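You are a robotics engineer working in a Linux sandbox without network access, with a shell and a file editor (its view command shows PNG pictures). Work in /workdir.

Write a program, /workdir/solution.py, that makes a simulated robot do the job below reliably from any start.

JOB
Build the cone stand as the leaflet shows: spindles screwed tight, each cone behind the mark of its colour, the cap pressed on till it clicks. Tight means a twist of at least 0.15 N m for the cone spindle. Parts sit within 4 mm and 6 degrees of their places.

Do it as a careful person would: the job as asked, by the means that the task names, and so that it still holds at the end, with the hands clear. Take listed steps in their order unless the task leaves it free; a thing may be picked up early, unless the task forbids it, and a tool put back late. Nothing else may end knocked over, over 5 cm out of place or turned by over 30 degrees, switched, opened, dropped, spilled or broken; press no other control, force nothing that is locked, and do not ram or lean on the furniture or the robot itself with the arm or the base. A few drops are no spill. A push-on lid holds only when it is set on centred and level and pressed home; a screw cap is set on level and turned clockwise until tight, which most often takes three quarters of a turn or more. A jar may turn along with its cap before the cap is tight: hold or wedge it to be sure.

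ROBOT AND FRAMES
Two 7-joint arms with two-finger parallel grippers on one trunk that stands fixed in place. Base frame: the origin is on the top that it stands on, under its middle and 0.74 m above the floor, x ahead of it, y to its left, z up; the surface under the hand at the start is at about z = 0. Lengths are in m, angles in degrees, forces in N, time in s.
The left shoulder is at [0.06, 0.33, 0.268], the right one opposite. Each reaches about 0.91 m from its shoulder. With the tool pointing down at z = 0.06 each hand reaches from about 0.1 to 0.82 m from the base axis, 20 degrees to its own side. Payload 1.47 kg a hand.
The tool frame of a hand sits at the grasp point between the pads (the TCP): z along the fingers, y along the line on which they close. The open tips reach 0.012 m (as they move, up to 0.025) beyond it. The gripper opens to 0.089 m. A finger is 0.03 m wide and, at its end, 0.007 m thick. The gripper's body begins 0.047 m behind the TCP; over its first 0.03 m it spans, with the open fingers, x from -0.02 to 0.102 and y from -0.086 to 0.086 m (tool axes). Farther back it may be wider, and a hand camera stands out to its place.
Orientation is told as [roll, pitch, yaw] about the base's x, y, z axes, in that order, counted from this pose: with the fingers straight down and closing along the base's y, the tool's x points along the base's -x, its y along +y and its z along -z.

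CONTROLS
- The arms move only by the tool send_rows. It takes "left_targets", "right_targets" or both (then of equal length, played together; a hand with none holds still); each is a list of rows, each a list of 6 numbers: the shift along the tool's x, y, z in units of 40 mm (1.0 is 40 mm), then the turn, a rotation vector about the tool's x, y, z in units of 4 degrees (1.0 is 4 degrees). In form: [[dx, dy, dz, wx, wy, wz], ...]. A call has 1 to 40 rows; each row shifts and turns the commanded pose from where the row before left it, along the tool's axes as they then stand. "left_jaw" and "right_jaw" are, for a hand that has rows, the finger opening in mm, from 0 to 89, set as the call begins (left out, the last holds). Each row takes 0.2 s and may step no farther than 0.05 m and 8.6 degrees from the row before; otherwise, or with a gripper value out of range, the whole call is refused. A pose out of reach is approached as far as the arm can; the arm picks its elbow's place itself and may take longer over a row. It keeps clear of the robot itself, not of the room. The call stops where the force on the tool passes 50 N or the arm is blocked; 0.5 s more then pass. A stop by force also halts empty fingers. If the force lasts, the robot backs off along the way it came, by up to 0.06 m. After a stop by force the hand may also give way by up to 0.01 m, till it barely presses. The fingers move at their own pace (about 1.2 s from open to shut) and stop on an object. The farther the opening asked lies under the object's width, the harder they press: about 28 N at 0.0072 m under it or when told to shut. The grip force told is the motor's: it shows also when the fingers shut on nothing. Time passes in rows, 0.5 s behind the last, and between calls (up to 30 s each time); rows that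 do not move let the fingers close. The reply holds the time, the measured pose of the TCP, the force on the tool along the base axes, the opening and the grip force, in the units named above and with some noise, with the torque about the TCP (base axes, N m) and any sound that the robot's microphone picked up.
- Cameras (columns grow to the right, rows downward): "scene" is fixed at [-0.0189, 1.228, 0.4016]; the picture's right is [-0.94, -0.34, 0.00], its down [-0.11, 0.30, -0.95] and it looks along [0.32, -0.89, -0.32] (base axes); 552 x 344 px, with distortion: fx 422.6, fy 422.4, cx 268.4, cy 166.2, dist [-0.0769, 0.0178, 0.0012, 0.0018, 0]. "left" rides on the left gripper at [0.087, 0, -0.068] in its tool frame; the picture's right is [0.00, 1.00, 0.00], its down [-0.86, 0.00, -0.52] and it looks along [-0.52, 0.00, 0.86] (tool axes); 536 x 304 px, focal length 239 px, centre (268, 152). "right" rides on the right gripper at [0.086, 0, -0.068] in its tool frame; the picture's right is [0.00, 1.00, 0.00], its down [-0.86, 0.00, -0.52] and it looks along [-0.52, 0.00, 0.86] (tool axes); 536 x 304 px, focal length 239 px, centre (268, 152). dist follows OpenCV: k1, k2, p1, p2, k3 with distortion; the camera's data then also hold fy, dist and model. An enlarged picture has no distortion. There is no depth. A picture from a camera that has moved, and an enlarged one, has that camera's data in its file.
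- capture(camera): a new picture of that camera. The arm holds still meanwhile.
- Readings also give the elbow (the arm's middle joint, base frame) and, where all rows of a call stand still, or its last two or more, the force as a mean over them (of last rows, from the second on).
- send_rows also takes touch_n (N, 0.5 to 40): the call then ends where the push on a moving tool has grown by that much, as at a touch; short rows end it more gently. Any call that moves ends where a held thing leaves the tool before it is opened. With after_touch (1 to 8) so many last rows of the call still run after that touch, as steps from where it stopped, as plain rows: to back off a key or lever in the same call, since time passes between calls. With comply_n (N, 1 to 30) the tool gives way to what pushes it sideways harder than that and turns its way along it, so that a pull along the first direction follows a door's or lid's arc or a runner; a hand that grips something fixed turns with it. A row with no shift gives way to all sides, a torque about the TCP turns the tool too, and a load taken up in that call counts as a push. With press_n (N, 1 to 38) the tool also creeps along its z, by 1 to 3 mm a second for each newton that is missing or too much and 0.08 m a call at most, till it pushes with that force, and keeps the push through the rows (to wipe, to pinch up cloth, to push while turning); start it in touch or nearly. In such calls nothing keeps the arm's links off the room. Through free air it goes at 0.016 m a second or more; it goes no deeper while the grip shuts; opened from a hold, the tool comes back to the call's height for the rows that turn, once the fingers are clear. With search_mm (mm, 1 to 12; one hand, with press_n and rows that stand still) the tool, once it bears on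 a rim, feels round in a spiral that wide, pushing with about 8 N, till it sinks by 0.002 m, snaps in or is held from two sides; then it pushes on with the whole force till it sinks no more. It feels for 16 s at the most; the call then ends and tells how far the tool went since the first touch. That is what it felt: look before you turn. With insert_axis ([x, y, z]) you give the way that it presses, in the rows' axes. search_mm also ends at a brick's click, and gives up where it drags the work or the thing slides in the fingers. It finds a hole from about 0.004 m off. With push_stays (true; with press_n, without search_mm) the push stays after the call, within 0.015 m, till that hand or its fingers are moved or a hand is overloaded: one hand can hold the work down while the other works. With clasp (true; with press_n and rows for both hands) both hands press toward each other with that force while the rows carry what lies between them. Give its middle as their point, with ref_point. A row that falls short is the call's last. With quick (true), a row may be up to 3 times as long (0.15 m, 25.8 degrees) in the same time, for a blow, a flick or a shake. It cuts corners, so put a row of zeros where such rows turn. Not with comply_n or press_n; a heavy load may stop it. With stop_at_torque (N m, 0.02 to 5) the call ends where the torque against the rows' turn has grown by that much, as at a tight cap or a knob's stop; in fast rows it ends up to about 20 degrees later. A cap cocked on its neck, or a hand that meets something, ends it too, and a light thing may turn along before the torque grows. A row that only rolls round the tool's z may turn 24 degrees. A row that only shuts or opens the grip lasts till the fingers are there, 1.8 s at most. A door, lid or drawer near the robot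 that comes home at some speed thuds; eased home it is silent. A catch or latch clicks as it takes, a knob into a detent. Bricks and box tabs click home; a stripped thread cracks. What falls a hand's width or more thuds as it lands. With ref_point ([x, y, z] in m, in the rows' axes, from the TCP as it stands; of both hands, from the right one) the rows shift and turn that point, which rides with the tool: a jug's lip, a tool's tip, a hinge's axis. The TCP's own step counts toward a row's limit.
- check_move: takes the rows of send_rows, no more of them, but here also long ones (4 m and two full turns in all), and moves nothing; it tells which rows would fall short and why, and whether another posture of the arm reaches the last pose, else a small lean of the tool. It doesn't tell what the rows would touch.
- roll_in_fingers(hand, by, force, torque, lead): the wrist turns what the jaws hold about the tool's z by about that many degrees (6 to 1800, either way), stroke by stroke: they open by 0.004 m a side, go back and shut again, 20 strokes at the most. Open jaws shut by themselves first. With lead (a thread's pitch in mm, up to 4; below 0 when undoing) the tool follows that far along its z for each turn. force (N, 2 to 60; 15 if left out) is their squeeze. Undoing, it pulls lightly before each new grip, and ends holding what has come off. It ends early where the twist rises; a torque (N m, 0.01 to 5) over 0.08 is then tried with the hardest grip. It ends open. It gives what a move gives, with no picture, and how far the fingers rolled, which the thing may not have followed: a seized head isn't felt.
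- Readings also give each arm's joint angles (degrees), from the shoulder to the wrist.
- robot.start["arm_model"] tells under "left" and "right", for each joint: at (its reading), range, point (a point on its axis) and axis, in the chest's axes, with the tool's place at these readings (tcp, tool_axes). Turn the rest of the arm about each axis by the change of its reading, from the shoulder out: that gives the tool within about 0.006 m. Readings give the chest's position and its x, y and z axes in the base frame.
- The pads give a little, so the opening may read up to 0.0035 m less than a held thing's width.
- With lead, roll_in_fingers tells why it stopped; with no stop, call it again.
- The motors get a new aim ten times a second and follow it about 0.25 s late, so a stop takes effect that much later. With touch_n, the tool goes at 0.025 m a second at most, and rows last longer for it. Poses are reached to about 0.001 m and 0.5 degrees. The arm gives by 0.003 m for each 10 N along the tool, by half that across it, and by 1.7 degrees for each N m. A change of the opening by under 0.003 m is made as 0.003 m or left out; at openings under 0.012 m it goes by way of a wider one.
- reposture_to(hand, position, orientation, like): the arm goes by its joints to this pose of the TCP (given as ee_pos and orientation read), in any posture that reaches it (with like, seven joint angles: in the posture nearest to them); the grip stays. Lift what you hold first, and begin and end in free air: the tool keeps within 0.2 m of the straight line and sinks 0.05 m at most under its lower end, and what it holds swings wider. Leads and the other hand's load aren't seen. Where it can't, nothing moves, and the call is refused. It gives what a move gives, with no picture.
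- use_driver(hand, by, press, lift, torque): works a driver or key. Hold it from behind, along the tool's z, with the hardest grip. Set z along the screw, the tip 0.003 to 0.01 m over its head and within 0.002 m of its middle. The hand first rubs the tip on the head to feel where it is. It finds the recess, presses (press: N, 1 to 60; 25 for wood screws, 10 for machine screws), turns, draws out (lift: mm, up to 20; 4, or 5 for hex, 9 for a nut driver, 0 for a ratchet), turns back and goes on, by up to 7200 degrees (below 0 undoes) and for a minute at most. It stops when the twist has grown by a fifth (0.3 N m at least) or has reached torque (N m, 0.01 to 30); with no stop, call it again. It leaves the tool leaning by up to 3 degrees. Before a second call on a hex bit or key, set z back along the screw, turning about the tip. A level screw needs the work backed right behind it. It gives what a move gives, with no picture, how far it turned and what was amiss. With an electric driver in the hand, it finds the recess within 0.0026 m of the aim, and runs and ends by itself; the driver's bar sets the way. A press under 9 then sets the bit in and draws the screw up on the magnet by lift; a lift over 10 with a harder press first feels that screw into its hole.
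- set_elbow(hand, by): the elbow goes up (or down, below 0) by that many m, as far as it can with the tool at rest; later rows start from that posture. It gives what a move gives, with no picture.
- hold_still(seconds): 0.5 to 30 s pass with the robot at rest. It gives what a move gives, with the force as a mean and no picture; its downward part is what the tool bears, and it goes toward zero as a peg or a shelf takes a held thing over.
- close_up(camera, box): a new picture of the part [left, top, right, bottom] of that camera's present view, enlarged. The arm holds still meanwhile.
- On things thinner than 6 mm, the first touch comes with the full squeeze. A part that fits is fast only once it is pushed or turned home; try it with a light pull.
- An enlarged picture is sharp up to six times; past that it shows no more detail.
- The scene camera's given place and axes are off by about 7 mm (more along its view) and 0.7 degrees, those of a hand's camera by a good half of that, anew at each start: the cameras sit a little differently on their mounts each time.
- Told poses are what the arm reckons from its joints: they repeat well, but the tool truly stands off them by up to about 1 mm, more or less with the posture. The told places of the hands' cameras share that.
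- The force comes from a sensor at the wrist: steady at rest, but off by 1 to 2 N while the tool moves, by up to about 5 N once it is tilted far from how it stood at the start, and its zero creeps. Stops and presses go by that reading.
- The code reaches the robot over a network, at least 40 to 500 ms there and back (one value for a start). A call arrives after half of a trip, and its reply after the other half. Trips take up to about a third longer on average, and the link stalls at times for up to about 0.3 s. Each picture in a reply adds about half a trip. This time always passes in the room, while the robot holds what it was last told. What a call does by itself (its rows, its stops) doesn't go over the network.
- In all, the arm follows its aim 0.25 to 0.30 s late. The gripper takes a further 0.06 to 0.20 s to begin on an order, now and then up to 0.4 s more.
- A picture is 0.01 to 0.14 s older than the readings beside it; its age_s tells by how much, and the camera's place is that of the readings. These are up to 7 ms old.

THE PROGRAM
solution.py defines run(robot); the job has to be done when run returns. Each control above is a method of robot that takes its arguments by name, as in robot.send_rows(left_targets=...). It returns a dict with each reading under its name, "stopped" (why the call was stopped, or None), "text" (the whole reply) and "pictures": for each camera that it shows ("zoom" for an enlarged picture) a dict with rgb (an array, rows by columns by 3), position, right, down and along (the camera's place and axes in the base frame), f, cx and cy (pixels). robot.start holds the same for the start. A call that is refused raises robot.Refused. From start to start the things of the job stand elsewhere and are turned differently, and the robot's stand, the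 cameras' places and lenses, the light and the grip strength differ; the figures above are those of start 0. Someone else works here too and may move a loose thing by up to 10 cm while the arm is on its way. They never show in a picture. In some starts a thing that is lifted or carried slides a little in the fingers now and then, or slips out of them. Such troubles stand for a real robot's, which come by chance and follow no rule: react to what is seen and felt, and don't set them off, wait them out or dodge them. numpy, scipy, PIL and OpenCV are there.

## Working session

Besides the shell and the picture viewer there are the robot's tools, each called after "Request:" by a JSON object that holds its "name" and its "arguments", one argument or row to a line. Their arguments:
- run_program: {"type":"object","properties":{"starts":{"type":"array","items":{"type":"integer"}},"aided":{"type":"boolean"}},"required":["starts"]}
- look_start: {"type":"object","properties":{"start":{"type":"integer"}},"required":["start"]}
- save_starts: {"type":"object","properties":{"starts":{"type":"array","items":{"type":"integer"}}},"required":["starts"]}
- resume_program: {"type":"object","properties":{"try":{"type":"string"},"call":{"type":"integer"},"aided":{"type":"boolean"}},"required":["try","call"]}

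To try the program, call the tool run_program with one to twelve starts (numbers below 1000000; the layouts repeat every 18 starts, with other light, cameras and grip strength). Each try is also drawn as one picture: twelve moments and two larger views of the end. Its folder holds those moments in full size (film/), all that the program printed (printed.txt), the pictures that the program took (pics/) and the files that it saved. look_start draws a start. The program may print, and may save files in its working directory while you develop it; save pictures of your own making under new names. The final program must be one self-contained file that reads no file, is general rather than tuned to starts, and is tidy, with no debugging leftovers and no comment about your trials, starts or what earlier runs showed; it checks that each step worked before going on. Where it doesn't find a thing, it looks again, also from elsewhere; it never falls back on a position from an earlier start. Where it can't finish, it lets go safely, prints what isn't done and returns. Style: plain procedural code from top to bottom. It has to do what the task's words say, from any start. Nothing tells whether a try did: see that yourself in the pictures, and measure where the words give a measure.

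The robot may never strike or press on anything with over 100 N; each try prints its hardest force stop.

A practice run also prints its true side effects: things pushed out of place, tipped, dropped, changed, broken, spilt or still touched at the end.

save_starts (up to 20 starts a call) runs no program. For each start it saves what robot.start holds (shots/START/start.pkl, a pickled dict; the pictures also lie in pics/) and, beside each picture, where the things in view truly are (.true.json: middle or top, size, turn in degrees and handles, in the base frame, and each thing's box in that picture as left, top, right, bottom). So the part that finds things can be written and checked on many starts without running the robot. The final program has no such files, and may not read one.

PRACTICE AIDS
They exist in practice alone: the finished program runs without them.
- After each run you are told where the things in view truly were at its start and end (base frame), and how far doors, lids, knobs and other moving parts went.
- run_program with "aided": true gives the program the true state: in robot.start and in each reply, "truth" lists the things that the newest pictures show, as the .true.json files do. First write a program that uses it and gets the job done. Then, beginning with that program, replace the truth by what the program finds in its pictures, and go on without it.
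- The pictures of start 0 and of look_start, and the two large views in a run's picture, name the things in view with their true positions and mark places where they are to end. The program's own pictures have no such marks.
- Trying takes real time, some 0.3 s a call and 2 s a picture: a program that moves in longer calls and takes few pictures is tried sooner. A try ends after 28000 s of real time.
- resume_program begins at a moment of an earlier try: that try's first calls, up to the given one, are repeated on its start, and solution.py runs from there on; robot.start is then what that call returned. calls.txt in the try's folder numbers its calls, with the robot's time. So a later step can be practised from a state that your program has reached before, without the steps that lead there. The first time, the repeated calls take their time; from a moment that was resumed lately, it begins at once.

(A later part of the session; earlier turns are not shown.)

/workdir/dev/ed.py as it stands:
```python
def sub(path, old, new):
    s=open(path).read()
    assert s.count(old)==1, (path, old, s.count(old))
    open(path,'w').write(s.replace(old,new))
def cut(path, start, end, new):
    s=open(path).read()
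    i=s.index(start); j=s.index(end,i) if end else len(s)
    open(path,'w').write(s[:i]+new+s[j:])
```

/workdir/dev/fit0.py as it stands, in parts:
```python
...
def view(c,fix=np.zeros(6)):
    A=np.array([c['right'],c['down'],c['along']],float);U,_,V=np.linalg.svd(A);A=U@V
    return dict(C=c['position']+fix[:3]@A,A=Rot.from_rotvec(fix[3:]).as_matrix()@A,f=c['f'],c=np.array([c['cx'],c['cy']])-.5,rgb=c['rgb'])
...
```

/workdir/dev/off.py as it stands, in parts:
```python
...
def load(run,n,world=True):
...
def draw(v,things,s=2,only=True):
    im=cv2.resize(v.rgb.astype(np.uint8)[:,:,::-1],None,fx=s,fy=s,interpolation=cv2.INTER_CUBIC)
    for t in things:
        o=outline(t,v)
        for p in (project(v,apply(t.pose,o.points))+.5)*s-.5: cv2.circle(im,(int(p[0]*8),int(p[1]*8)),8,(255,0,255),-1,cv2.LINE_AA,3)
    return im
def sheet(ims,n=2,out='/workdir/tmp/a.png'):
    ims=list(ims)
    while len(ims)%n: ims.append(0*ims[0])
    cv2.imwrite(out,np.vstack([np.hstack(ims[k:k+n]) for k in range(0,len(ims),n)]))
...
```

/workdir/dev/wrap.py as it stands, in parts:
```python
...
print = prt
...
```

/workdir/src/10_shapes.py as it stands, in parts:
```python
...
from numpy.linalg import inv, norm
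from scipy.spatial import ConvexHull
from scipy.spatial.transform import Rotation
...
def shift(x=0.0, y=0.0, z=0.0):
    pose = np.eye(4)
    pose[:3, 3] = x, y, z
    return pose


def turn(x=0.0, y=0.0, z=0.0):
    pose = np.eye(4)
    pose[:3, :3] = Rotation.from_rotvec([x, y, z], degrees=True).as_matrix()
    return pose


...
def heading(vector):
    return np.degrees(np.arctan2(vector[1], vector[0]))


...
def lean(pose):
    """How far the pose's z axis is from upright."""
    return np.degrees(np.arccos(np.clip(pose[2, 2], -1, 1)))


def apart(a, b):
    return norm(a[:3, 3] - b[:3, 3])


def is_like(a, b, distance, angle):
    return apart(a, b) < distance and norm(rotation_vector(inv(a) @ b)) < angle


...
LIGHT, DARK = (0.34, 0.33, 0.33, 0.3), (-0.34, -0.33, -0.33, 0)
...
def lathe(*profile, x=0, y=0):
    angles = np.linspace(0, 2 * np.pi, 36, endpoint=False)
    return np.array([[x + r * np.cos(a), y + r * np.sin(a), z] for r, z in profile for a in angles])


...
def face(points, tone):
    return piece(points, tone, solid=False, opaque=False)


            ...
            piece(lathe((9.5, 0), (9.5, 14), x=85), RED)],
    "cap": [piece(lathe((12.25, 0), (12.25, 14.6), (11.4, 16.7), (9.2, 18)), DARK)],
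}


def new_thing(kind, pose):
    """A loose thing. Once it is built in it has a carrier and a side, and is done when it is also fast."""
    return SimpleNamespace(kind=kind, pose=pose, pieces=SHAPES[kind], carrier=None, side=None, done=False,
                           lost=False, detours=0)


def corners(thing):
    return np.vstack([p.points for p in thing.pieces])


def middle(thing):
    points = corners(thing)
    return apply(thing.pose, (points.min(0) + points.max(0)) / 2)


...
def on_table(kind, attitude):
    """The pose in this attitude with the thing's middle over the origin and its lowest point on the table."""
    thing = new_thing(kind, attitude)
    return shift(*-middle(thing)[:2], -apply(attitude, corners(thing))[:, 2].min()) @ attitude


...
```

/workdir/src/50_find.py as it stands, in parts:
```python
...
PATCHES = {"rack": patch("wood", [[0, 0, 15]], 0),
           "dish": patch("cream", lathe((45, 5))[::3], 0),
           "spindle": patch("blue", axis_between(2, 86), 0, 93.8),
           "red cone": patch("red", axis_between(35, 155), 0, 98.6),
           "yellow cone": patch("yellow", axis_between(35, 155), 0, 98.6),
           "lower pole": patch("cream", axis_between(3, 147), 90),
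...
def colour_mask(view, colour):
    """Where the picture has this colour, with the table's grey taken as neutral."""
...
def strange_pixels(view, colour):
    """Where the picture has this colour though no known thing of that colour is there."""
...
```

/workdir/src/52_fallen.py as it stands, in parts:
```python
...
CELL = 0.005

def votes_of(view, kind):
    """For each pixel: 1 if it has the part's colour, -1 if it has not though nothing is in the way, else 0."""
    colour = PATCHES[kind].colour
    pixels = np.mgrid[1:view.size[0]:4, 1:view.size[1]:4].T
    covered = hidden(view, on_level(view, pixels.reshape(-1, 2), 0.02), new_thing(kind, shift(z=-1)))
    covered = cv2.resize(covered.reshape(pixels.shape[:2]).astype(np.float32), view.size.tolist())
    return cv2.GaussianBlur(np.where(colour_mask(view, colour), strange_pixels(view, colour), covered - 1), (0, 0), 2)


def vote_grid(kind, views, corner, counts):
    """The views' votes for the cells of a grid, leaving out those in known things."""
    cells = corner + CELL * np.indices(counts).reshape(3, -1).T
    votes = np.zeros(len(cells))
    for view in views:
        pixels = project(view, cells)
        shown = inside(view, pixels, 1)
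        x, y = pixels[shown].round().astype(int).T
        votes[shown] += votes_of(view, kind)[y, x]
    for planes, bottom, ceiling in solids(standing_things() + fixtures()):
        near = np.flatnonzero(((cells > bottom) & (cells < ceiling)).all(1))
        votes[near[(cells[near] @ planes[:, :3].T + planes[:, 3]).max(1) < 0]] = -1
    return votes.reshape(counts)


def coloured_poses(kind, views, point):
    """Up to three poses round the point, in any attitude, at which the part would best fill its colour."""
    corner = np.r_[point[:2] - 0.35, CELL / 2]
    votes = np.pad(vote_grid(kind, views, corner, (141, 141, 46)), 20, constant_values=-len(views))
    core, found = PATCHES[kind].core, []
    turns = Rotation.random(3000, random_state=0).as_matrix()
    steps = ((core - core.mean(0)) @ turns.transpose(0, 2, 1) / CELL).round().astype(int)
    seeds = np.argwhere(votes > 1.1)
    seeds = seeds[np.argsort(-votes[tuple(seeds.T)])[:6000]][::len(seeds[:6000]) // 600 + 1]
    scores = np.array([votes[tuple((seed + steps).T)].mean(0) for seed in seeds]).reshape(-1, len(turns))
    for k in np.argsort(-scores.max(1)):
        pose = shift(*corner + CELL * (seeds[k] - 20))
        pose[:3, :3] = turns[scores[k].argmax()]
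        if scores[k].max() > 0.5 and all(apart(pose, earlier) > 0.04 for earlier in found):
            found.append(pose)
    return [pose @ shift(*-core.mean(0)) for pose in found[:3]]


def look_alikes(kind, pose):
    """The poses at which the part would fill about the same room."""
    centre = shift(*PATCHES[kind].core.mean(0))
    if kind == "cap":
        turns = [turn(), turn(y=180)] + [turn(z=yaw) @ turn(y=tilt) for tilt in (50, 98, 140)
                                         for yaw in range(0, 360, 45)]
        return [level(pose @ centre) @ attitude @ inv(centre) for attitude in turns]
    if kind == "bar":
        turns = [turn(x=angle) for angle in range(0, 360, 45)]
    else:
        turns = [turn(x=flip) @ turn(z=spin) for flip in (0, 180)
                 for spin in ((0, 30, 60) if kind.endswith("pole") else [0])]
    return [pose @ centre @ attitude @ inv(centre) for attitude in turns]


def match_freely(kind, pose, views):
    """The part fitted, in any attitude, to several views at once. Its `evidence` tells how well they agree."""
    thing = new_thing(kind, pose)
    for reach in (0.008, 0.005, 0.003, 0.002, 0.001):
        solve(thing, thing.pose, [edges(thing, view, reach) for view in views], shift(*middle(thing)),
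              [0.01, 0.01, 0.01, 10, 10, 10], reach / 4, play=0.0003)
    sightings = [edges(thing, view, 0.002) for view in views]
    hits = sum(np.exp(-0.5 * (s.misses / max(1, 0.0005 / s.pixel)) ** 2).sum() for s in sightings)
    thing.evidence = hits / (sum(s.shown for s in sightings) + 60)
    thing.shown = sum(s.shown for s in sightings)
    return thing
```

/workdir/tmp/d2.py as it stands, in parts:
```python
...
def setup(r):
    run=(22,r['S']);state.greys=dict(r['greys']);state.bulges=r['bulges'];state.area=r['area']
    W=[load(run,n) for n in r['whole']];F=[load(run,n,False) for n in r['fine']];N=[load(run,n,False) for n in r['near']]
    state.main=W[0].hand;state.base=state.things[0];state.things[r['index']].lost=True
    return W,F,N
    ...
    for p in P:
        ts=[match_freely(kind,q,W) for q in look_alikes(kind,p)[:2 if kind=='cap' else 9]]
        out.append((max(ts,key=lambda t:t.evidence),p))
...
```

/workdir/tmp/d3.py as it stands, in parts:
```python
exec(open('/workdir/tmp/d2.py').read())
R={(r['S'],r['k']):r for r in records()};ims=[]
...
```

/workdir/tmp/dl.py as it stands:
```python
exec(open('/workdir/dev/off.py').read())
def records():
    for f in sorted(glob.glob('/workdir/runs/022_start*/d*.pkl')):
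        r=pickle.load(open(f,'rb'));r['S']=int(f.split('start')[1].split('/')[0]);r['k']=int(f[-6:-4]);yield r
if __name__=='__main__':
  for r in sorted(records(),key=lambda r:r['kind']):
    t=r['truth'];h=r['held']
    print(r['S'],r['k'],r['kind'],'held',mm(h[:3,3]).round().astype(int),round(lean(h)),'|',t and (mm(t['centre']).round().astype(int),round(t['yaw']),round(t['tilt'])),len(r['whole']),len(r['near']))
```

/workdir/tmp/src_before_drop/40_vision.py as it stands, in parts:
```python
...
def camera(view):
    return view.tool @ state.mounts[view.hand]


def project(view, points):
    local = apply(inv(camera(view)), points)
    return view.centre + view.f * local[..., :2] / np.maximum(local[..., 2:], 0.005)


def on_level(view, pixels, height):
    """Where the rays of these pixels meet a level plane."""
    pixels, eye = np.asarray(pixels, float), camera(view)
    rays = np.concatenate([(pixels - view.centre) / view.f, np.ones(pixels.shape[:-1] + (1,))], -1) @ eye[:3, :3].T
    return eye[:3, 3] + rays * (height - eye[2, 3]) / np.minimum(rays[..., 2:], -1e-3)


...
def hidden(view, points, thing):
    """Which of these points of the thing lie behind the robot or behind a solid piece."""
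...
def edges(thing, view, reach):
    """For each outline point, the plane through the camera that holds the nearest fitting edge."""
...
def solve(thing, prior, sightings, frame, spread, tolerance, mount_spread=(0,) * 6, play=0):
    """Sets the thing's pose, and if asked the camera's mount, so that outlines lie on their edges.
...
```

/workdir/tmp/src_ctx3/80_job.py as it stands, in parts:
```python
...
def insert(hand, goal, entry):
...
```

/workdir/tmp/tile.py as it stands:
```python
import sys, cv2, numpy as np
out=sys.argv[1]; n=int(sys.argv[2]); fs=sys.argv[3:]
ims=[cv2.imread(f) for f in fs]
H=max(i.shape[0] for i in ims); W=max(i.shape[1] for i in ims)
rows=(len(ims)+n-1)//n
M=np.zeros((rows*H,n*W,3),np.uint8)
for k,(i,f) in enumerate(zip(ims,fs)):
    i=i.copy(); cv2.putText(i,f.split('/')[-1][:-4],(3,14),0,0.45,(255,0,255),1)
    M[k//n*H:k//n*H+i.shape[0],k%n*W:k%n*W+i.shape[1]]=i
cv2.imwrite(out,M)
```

View /workdir/tmp/a.png

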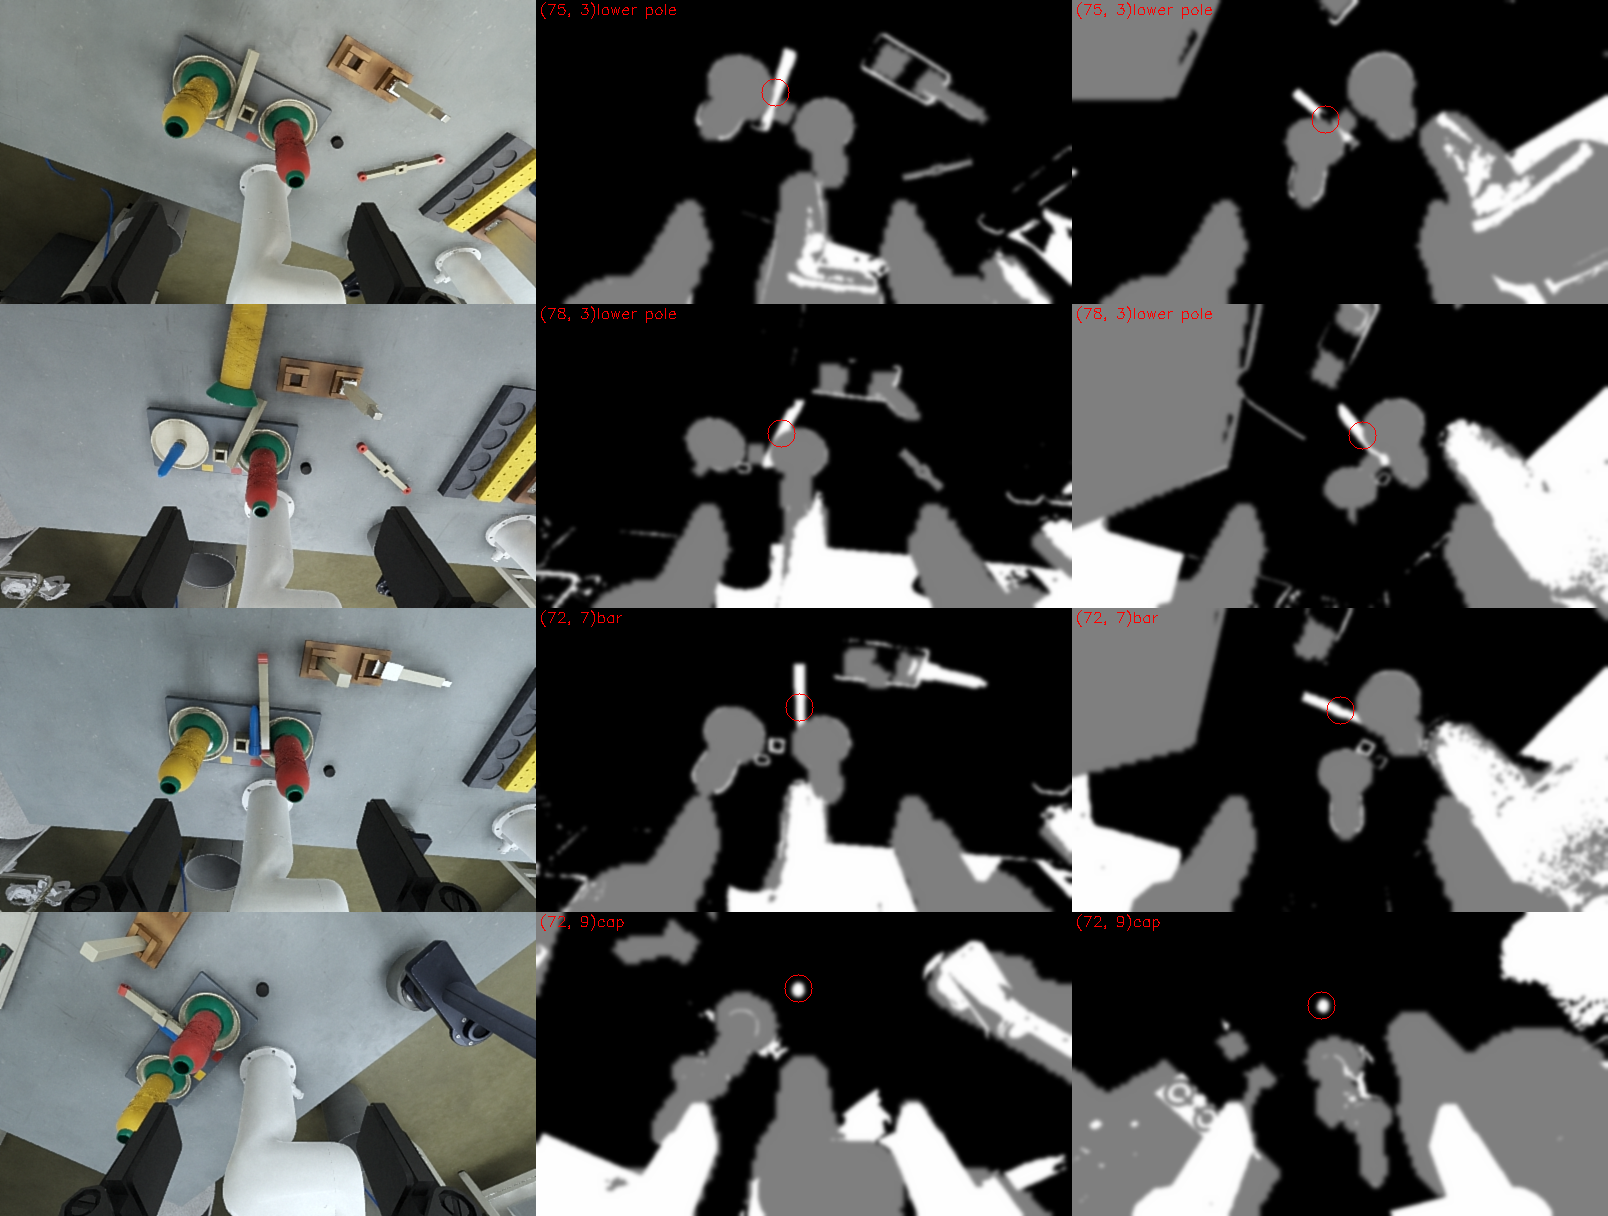

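```bash
cd /workdir && python3 - <<'EOF'
import sys; sys.path.insert(0,'/workdir/dev')
from ed import *
f='/workdir/src/10_shapes.py'
sub(f,'''(9.2, 18)), DARK)],
}
''','''(9.2, 18)), DARK),
            face(lathe((7.4, 0)), DARK)],
}
# The attitudes in which each loose part can rest on the table.
RESTS = {"dish": [turn()], "spindle": [turn(), turn(y=93.8)],
         "red cone": [turn(), turn(y=98.6)], "yellow cone": [turn(), turn(y=98.6)],
         "lower pole": [turn(), turn(y=90)], "upper pole": [turn(), turn(y=92)],
         "bar": [turn(), turn(x=90), turn(x=-90), turn(x=180)], "cap": [turn(), turn(y=98), turn(y=180)]}
''')
f='/workdir/src/52_fallen.py'
cut(f,'def votes_of','def vote_grid','''def votes_of(view, kind):
    """For each pixel: 1 if it may show the part, -1 if it has another colour though nothing is in the way, else 0."""
    colour = PATCHES[kind].colour
    pixels = np.mgrid[1:view.size[0]:4, 1:view.size[1]:4].T
    covered = hidden(view, on_level(view, pixels.reshape(-1, 2), 0.02), new_thing(kind, shift(z=-1)))
    covered = cv2.resize(covered.reshape(pixels.shape[:2]).astype(np.float32), view.size.tolist())
    strange = strange_pixels(view, colour)
    too_wide = np.ones([int(1.6 * view.f * np.ptp(corners(new_thing(kind, None))[:, 1]) / camera(view)[2, 3])] * 2)
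    strange[cv2.dilate(cv2.erode(strange, too_wide), too_wide, iterations=2) > 0] = 0
    return cv2.GaussianBlur(np.where(colour_mask(view, colour), strange, covered - 1), (0, 0), 1.5)


''')
cut(f,'def coloured_poses','def look_alikes','''def coloured_poses(kind, views, point):
    """The poses round the point, in any attitude, at which the part would best fill its colour."""
    corner = np.r_[point[:2] - 0.35, CELL / 2]
    votes = np.pad(vote_grid(kind, views, corner, (141, 141, 46)), 20, constant_values=-len(views))
    core, found = PATCHES[kind].core, []
    turns = Rotation.random(3000, random_state=0).as_matrix()
    steps = ((core - core.mean(0)) @ turns.transpose(0, 2, 1) / CELL).round().astype(int)
    seeds = np.argwhere(ndimage.maximum_filter(votes, 3) > 1.1)
    seeds = seeds[(votes[tuple(seeds.T)] > -0.3) & (seeds.sum(1) % 2 == 0)]
    seeds = seeds[::len(seeds) // 2500 + 1]
    scores = np.array([votes[tuple((seed + steps).T)].mean(0) for seed in seeds]).reshape(-1, len(turns))
    for k in np.argsort(-scores.max(1)):
        pose = shift(*corner + CELL * (seeds[k] - 20))
        pose[:3, :3] = turns[scores[k].argmax()]
        if scores[k].max() > 0.4 and all(apart(pose, earlier) > 0.025 for earlier in found):
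            found.append(pose)
    return [pose @ shift(*-core.mean(0)) for pose in found[:5]]


''')
cut(f,'def match_freely',None,'''def squared(kind, pose):
    """The same pose of a round or square part, with its x axis pointing down as far as it can."""
    step = 180 if kind == "bar" else 90 if kind.endswith("pole") else 1
    return min((pose @ turn(z=spin) for spin in range(0, 360, step)), key=lambda spun: spun[2, 0])


def match_views(kind, pose, views, spread):
    """The part fitted to several views at once. Its `evidence` tells how well they agree."""
    thing = new_thing(kind, pose)
    for reach in (0.008, 0.005, 0.003, 0.002, 0.001):
        solve(thing, thing.pose, [edges(thing, view, reach) for view in views], shift(*middle(thing)),
              spread, reach / 4, play=0.0003)
    sightings = [edges(thing, view, 0.002) for view in views]
    hits = sum(np.exp(-0.5 * (s.misses / max(1, 0.0005 / s.pixel)) ** 2).sum() for s in sightings)
    thing.evidence = hits / (sum(s.shown for s in sightings) + 60)
    return thing


def match_fallen(kind, pose, views):
    """The part fitted in any attitude; or as it would rest on the table, if that agrees about as well."""
    thing = match_views(kind, pose, views, [0.01, 0.01, 0.01, 10, 10, 10])
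    thing.pose = squared(kind, thing.pose)
    for attitude in RESTS[kind]:
        yaw = heading((thing.pose @ inv(attitude))[:, 0])
        rest = shift(*middle(thing)[:2]) @ turn(z=yaw) @ on_table(kind, attitude)
        if is_like(rest, thing.pose, 0.015, 25):
            resting = match_views(kind, rest, views, [0.01, 0.01, 0, 0, 0, 10])
            resting.evidence += 0.05
            return max(thing, resting, key=lambda option: option.evidence)
    return thing
''')
sub('/workdir/src/10_shapes.py','from scipy.spatial import ConvexHull','from scipy import ndimage\nfrom scipy.spatial import ConvexHull')
s=open('/workdir/tmp/d2.py').read().replace('match_freely','match_fallen').replace("        if F:\n","        F=F+N\n        if F:\n");open('/workdir/tmp/d2.py','w').write(s)
EOF
export OMP_NUM_THREADS=1 OPENBLAS_NUM_THREADS=1; (python3 tmp/d2.py "'pole' in r['kind']" > tmp/o1.txt 2>&1 &  python3 tmp/d2.py "r['kind'] in ('bar','cap')" > tmp/o2.txt 2>&1; wait); cat tmp/o1.txt tmp/o2.txt | sed -E 's/next \[\(?([0-9.]*)[^|]*\|/nx \1 |/'
```

```text
72 5 lower pole n4 seed [-6 -5 -4] d [-1 0 -1] lean 180/0 ev 0.60 nx 0.36 | d [-1 0 0] lean 180/0 ev 0.61 rival 0.61 2/4s
73 1 lower pole n5 seed [ 5 -2 2] d [0 1 0] lean 0/0 ev 0.71 nx 0.36 | d [0 0 0] lean 0/0 ev 0.71 rival 0.67 2/5s
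74 3 lower pole n5 seed [ 1 -2 0] d [-1 -1 0] lean 79/79 ev 0.69 nx 0.51 | d [-1 0 0] lean 101/79 ev 0.63 rival 0.63 2/6s
75 3 lower pole n5 seed [ 4 -2 4] d [ 0 0 -1] lean 95/84 ev 0.69 nx 0.34 | d [ 0 0 -1] lean 96/84 ev 0.67 rival 0.67 2/4s
78 3 lower pole n5 seed [2 3 4] d [0 1 0] lean 102/77 ev 0.68 nx 0.4 | d [ 0 1 -1] lean 103/77 ev 0.57 rival 0.57 2/4s
80 4 lower pole n5 seed [5 0 6] d [ 0 -1 0] lean 101/101 ev 0.61 nx 0.45 | d [ 0 -1 -2] lean 101/101 ev 0.68 rival 0.68 2/5s
82 3 lower pole n5 seed [135 -85 -50] d [132 -81 -37] lean 126/0 ev 0.25 nx 0.24 | d [129 -83 -35] lean 127/0 ev 0.15 rival 0.15 2/4s
83 3 lower pole n5 seed [-4 -9 0] d [ 0 -1 -1] lean 179/0 ev 0.63 nx 0.26 | d [ 0 0 -1] lean 180/0 ev 0.61 rival 0.61 1/4s
86 8 lower pole n5 seed [-246 -174 0] d [-244 -182 3] lean 125/0 ev 0.23 nx 0.22 | d [-244 -182 3] lean 125/0 ev 0.00 rival 0.00 3/3s
89 4 lower pole n5 seed [-284 -210 -46] d [-285 -212 -40] lean 56/0 ev 0.23 nx 0.17 | d [-285 -212 -40] lean 56/0 ev 0.00 rival 0.00 2/3s
72 6 upper pole n5 seed [-2 -3 -1] d [-2 0 0] lean 106/105 ev 0.67 nx 0.45 | d [-2 0 -3] lean 106/105 ev 0.68 rival 0.45 2/6s
73 2 upper pole n5 seed [-1 -8 7] d [0 1 0] lean 92/92 ev 0.63 nx 0.44 | d [-1 1 0] lean 93/92 ev 0.62 rival 0.40 3/6s
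73 3 upper pole n5 seed [-1 -8 7] d [0 1 0] lean 92/92 ev 0.71 nx 0.46 | d [0 1 0] lean 92/92 ev 0.70 rival 0.43 3/8s
74 4 upper pole n5 seed [7 4 3] d [8 6 0] lean 92/92 ev 0.52 nx 0.51 | d [0 1 0] lean 92/92 ev 0.59 rival 0.39 2/7s
75 4 upper pole n5 seed [ 0 -5 0] d [ 0 0 -2] lean 1/0 ev 0.58 nx 0.35 | d [ 1 -1 0] lean 0/0 ev 0.61 rival 0.28 3/5s
76 3 upper pole n5 seed [ 0 -2 -8] d [0 0 0] lean 0/0 ev 0.69 nx 0.45 | d [0 0 0] lean 0/0 ev 0.63 rival 0.33 2/5s
77 1 upper pole n5 seed [-3 2 6] d [0 0 9] lean 88/84 ev 0.51 nx 0.36 | d [-1 -1 0] lean 84/84 ev 0.50 rival 0.26 2/6s
78 4 upper pole n5 seed [ 50 -6 -93] d [ 50 -5 -86] lean 115/18 ev 0.42 nx 0.38 | d [ 56 -8 -90] lean 62/18 ev 0.35 rival 0.30 2/4s
80 5 upper pole n5 seed [ 92 110 1] d [ 85 110 -5] lean 99/90 ev 0.49 nx 0.45 | d [ 91 118 -20] lean 71/90 ev 0.38 rival 0.30 2/5s
83 4 upper pole n5 seed [ 15 2 -17] d [0 2 1] lean 101/100 ev 0.61 nx 0.58 | d [0 2 1] lean 101/100 ev 0.57 rival 0.42 3/5s
86 9 upper pole n5 seed [-1 1 4] d [0 0 2] lean 88/87 ev 0.71 nx 0.45 | d [ 0 1 -1] lean 88/87 ev 0.74 rival 0.44 3/6s
72 7 bar n5 seed [ 9 -2 14] d [-2 -1 1] lean 83/92 ev 0.60 nx 0.36 | d [-1 0 0] lean 91/92 ev 0.50 rival 0.45 2/6s
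73 4 bar n5 seed [-10 -7 5] d [0 0 1] lean 166/169 ev 0.68 nx 0.68 | d [0 0 0] lean 11/169 ev 0.68 rival 0.67 2/7s
74 5 bar n5 seed [ 4 3 -1] d [2 0 2] lean 7/14 ev 0.64 nx 0.46 | d [0 0 0] lean 14/14 ev 0.56 rival 0.51 2/10s
75 5 bar n5 seed [-4 -2 6] d [1 0 3] lean 7/0 ev 0.69 nx 0.4 | d [0 0 0] lean 0/0 ev 0.72 rival 0.71 3/10s
75 6 bar n5 seed [ 3 -6 9] d [1 0 0] lean 0/0 ev 0.71 nx 0.43 | d [1 0 0] lean 0/0 ev 0.72 rival 0.69 3/11s
76 4 bar n5 seed [ 5 -3 5] d [1 1 2] lean 15/180 ev 0.66 nx 0.26 | d [1 0 0] lean 180/180 ev 0.65 rival 0.60 2/6s
77 2 bar n5 seed [ -2 6 -16] d [ 0 -2 0] lean 82/90 ev 0.62 nx 0.61 | d [ 0 -1 0] lean 89/90 ev 0.54 rival 0.48 3/7s
78 5 bar n5 seed [-11 4 5] d [0 1 3] lean 11/171 ev 0.71 nx 0.44 | d [0 0 0] lean 171/171 ev 0.66 rival 0.56 2/8s
80 6 bar n5 seed [-1 2 15] d [-1 0 0] lean 0/0 ev 0.73 nx 0.44 | d [0 0 0] lean 0/0 ev 0.74 rival 0.65 2/10s
82 4 bar n5 seed [ 1 -1 1] d [0 0 0] lean 90/90 ev 0.64 nx 0.47 | d [1 0 0] lean 90/90 ev 0.55 rival 0.48 3/9s
83 5 bar n5 seed [2 3 0] d [1 0 0] lean 41/45 ev 0.75 nx 0.75 | d [0 0 0] lean 44/45 ev 0.59 rival 0.54 3/9s
86 10 bar n5 seed [ 109 -128 -154] d [ 109 -128 -162] lean 111/0 ev 0.34 nx 0.3 | d [ 109 -126 -162] lean 94/0 ev 0.33 rival 0.30 3/7s
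89 5 bar n5 seed [-1 2 24] d [0 0 0] lean 0/0 ev 0.71 nx 0.71 | d [0 0 0] lean 0/0 ev 0.69 rival 0.67 2/11s
72 8 cap n5 seed [ 0 -1 0] d [-1 1 -3] lean 0/98 ev 0.48 nx 0.25 | d [0 1 0] lean 78/98 ev 0.68 rival 0.68 2/7s
72 9 cap n5 seed [ 0 -1 4] d [0 2 0] lean 0/0 ev 0.61 nx 0.25 | d [0 2 0] lean 0/0 ev 0.75 rival 0.70 2/7s
74 6 cap n5 seed [5 1 4] d [0 0 0] lean 0/180 ev 0.60 nx 0.2 | d [0 0 0] lean 180/180 ev 0.76 rival 0.74 3/8s
74 7 cap n5 seed [-6 5 8] d [0 1 0] lean 180/180 ev 0.39 nx 0.21 | d [0 1 2] lean 2/180 ev 0.71 rival 0.70 2/8s
75 7 cap n5 seed [ -55 -193 18] d [ -52 -189 19] lean 57/0 ev 0.32 nx 0.24 | d [ -52 -189 19] lean 0/0 ev 0.00 rival 0.00 2/4s
75 8 cap n5 seed [0 0 6] d [-1 -1 -3] lean 180/98 ev 0.50 nx 0.19 | d [0 0 1] lean 98/98 ev 0.66 rival 0.56 2/6s
76 5 cap n5 seed [4 3 2] d [ 0 0 -1] lean 155/157 ev 0.52 nx 0.25 | d [0 0 0] lean 157/157 ev 0.74 rival 0.68 3/6s
77 3 cap n5 seed [17 -1 0] d [16 -4 10] lean 163/127 ev 0.25 nx 0.22 | d [19 -2 8] lean 113/127 ev 0.19 rival 0.18 2/4s
78 6 cap n5 seed [ 0 3 -2] d [0 1 0] lean 0/180 ev 0.60 nx 0.25 | d [1 0 0] lean 180/180 ev 0.75 rival 0.73 2/6s
78 7 cap n5 seed [-234 -369 6] d [-234 -367 18] lean 177/98 ev 0.28 nx 0.24 | d [-234 -367 18] lean 0/98 ev 0.00 rival 0.00 2/3s
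80 7 cap n5 seed [ 0 -1 0] d [ 0 0 -3] lean 180/98 ev 0.46 nx 0.25 | d [ 0 0 -1] lean 98/98 ev 0.64 rival 0.60 2/5s
82 5 cap n5 seed [ 3 -10 20] d [-1 1 -3] lean 156/98 ev 0.47 nx 0.46 | d [ 0 -2 1] lean 98/98 ev 0.64 rival 0.56 2/5s
82 6 cap n5 seed [0 1 4] d [0 0 0] lean 0/180 ev 0.61 nx 0.18 | d [ 0 0 -1] lean 180/180 ev 0.75 rival 0.74 2/8s
83 6 cap n5 seed [-2 1 10] d [ 2 -1 -1] lean 26/98 ev 0.40 nx 0.2 | d [0 0 0] lean 99/98 ev 0.64 rival 0.59 2/5s
83 7 cap n5 seed [ 4 -1 8] d [0 0 0] lean 0/180 ev 0.56 nx 0.27 | d [0 0 2] lean 1/180 ev 0.60 rival 0.59 2/5s
```

```bash
cd /workdir && cat > tmp/d4.py <<'EOF'
exec(open('/workdir/tmp/d2.py').read())
R={(r['S'],r['k']):r for r in records()};ims=[]
for key in eval(sys.argv[1]):
    r=R[key];W,F,N=setup(r);kind=r['kind'];p=pickle.load(open(f"/workdir/tmp/fit_{key[0]}_{key[1]}.pkl",'rb'))
    ts=[match_fallen(kind,q,F+N) for q in look_alikes(kind,p)];t=max((t for t in ts if abs(lean(t.pose)-r['truth']['tilt'])<12),key=lambda t:t.evidence)
    for v in (N+F)[:int(sys.argv[2])]:
        c=project(v,middle(t)).astype(int);v2=SimpleNamespace(**vars(v));
        if kind=='cap': v2.rgb=255*(v.rgb/255)**.5
        im=draw(v2,[t],2);x,y=np.clip(c*2-[200,190],0,[1072-400,608-380]);ims.append(im[y:y+380,x:x+400])
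sheet(ims,4)
EOF
python3 tmp/d4.py "[(72,8),(74,7),(83,7),(72,9),(73,4),(75,5)]" 2
```

```text
(no output)
```

View /workdir/tmp/a.png

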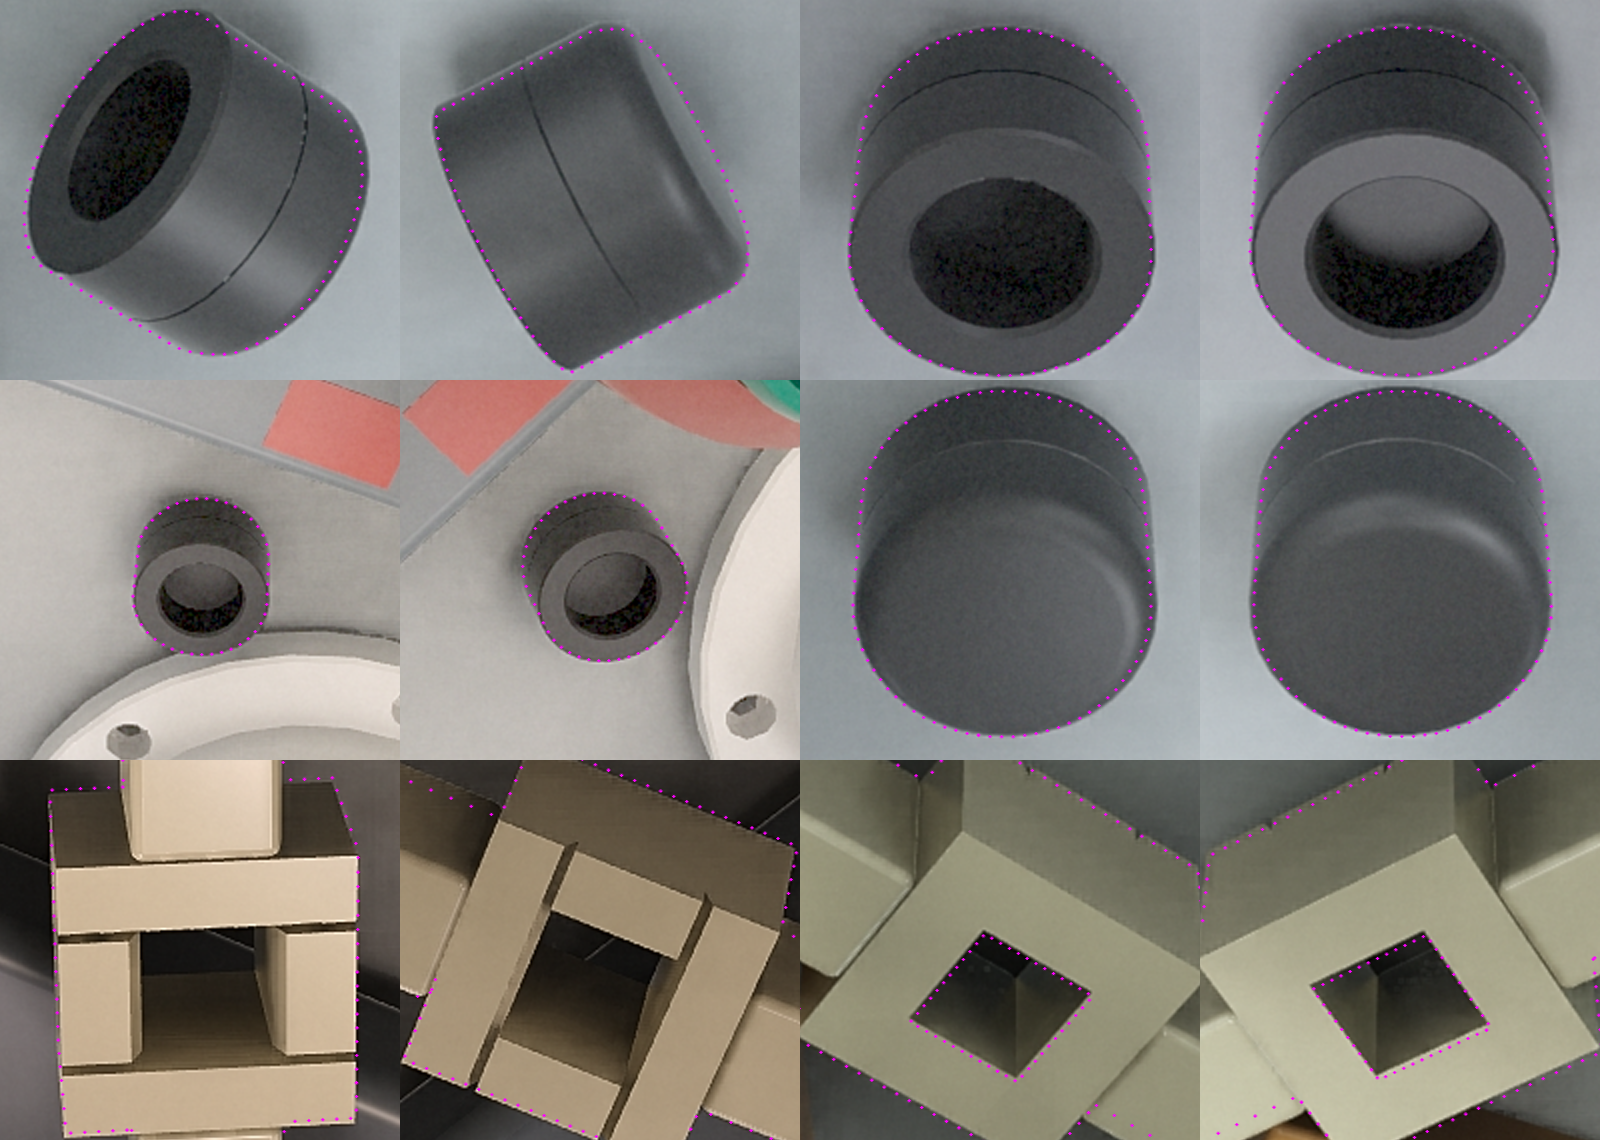

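```bash
cd /workdir && cat > tmp/d5.py <<'EOF'
exec(open('/workdir/tmp/d2.py').read())
R={(r['S'],r['k']):r for r in records()};ims=[]
for key,which in eval(sys.argv[1]):
    r=R[key];W,F,N=setup(r);kind=r['kind'];p=pickle.load(open(f"/workdir/tmp/fit_{key[0]}_{key[1]}.pkl",'rb'))
    v=eval(which);ims.append(draw(v,[new_thing(kind,p)],1.5))
sheet(ims,2)
EOF
python3 tmp/d5.py "[((82,4),'F[0]'),((82,4),'N[0]'),((82,4),'F[1]'),((82,4),'N[1]'),((76,4),'F[0]'),((76,4),'N[0]')]"; python3 -c "
import pickle
print(pickle.load(open('/workdir/runs/022_start82/d04.pkl','rb'))['truth'])"; python3 tmp/tile.py tmp/b.png 1 start0/pics/000_right.png >/dev/null
```

```text
{'name': 'thread guide bar', 'centre': [0.575, -0.389, 0.012], 'size': [0.189, 0.024, 0.016], 'yaw': 5.0, 'tilt': 90, 'foot_top_z': [0.0, 0.024]}
```

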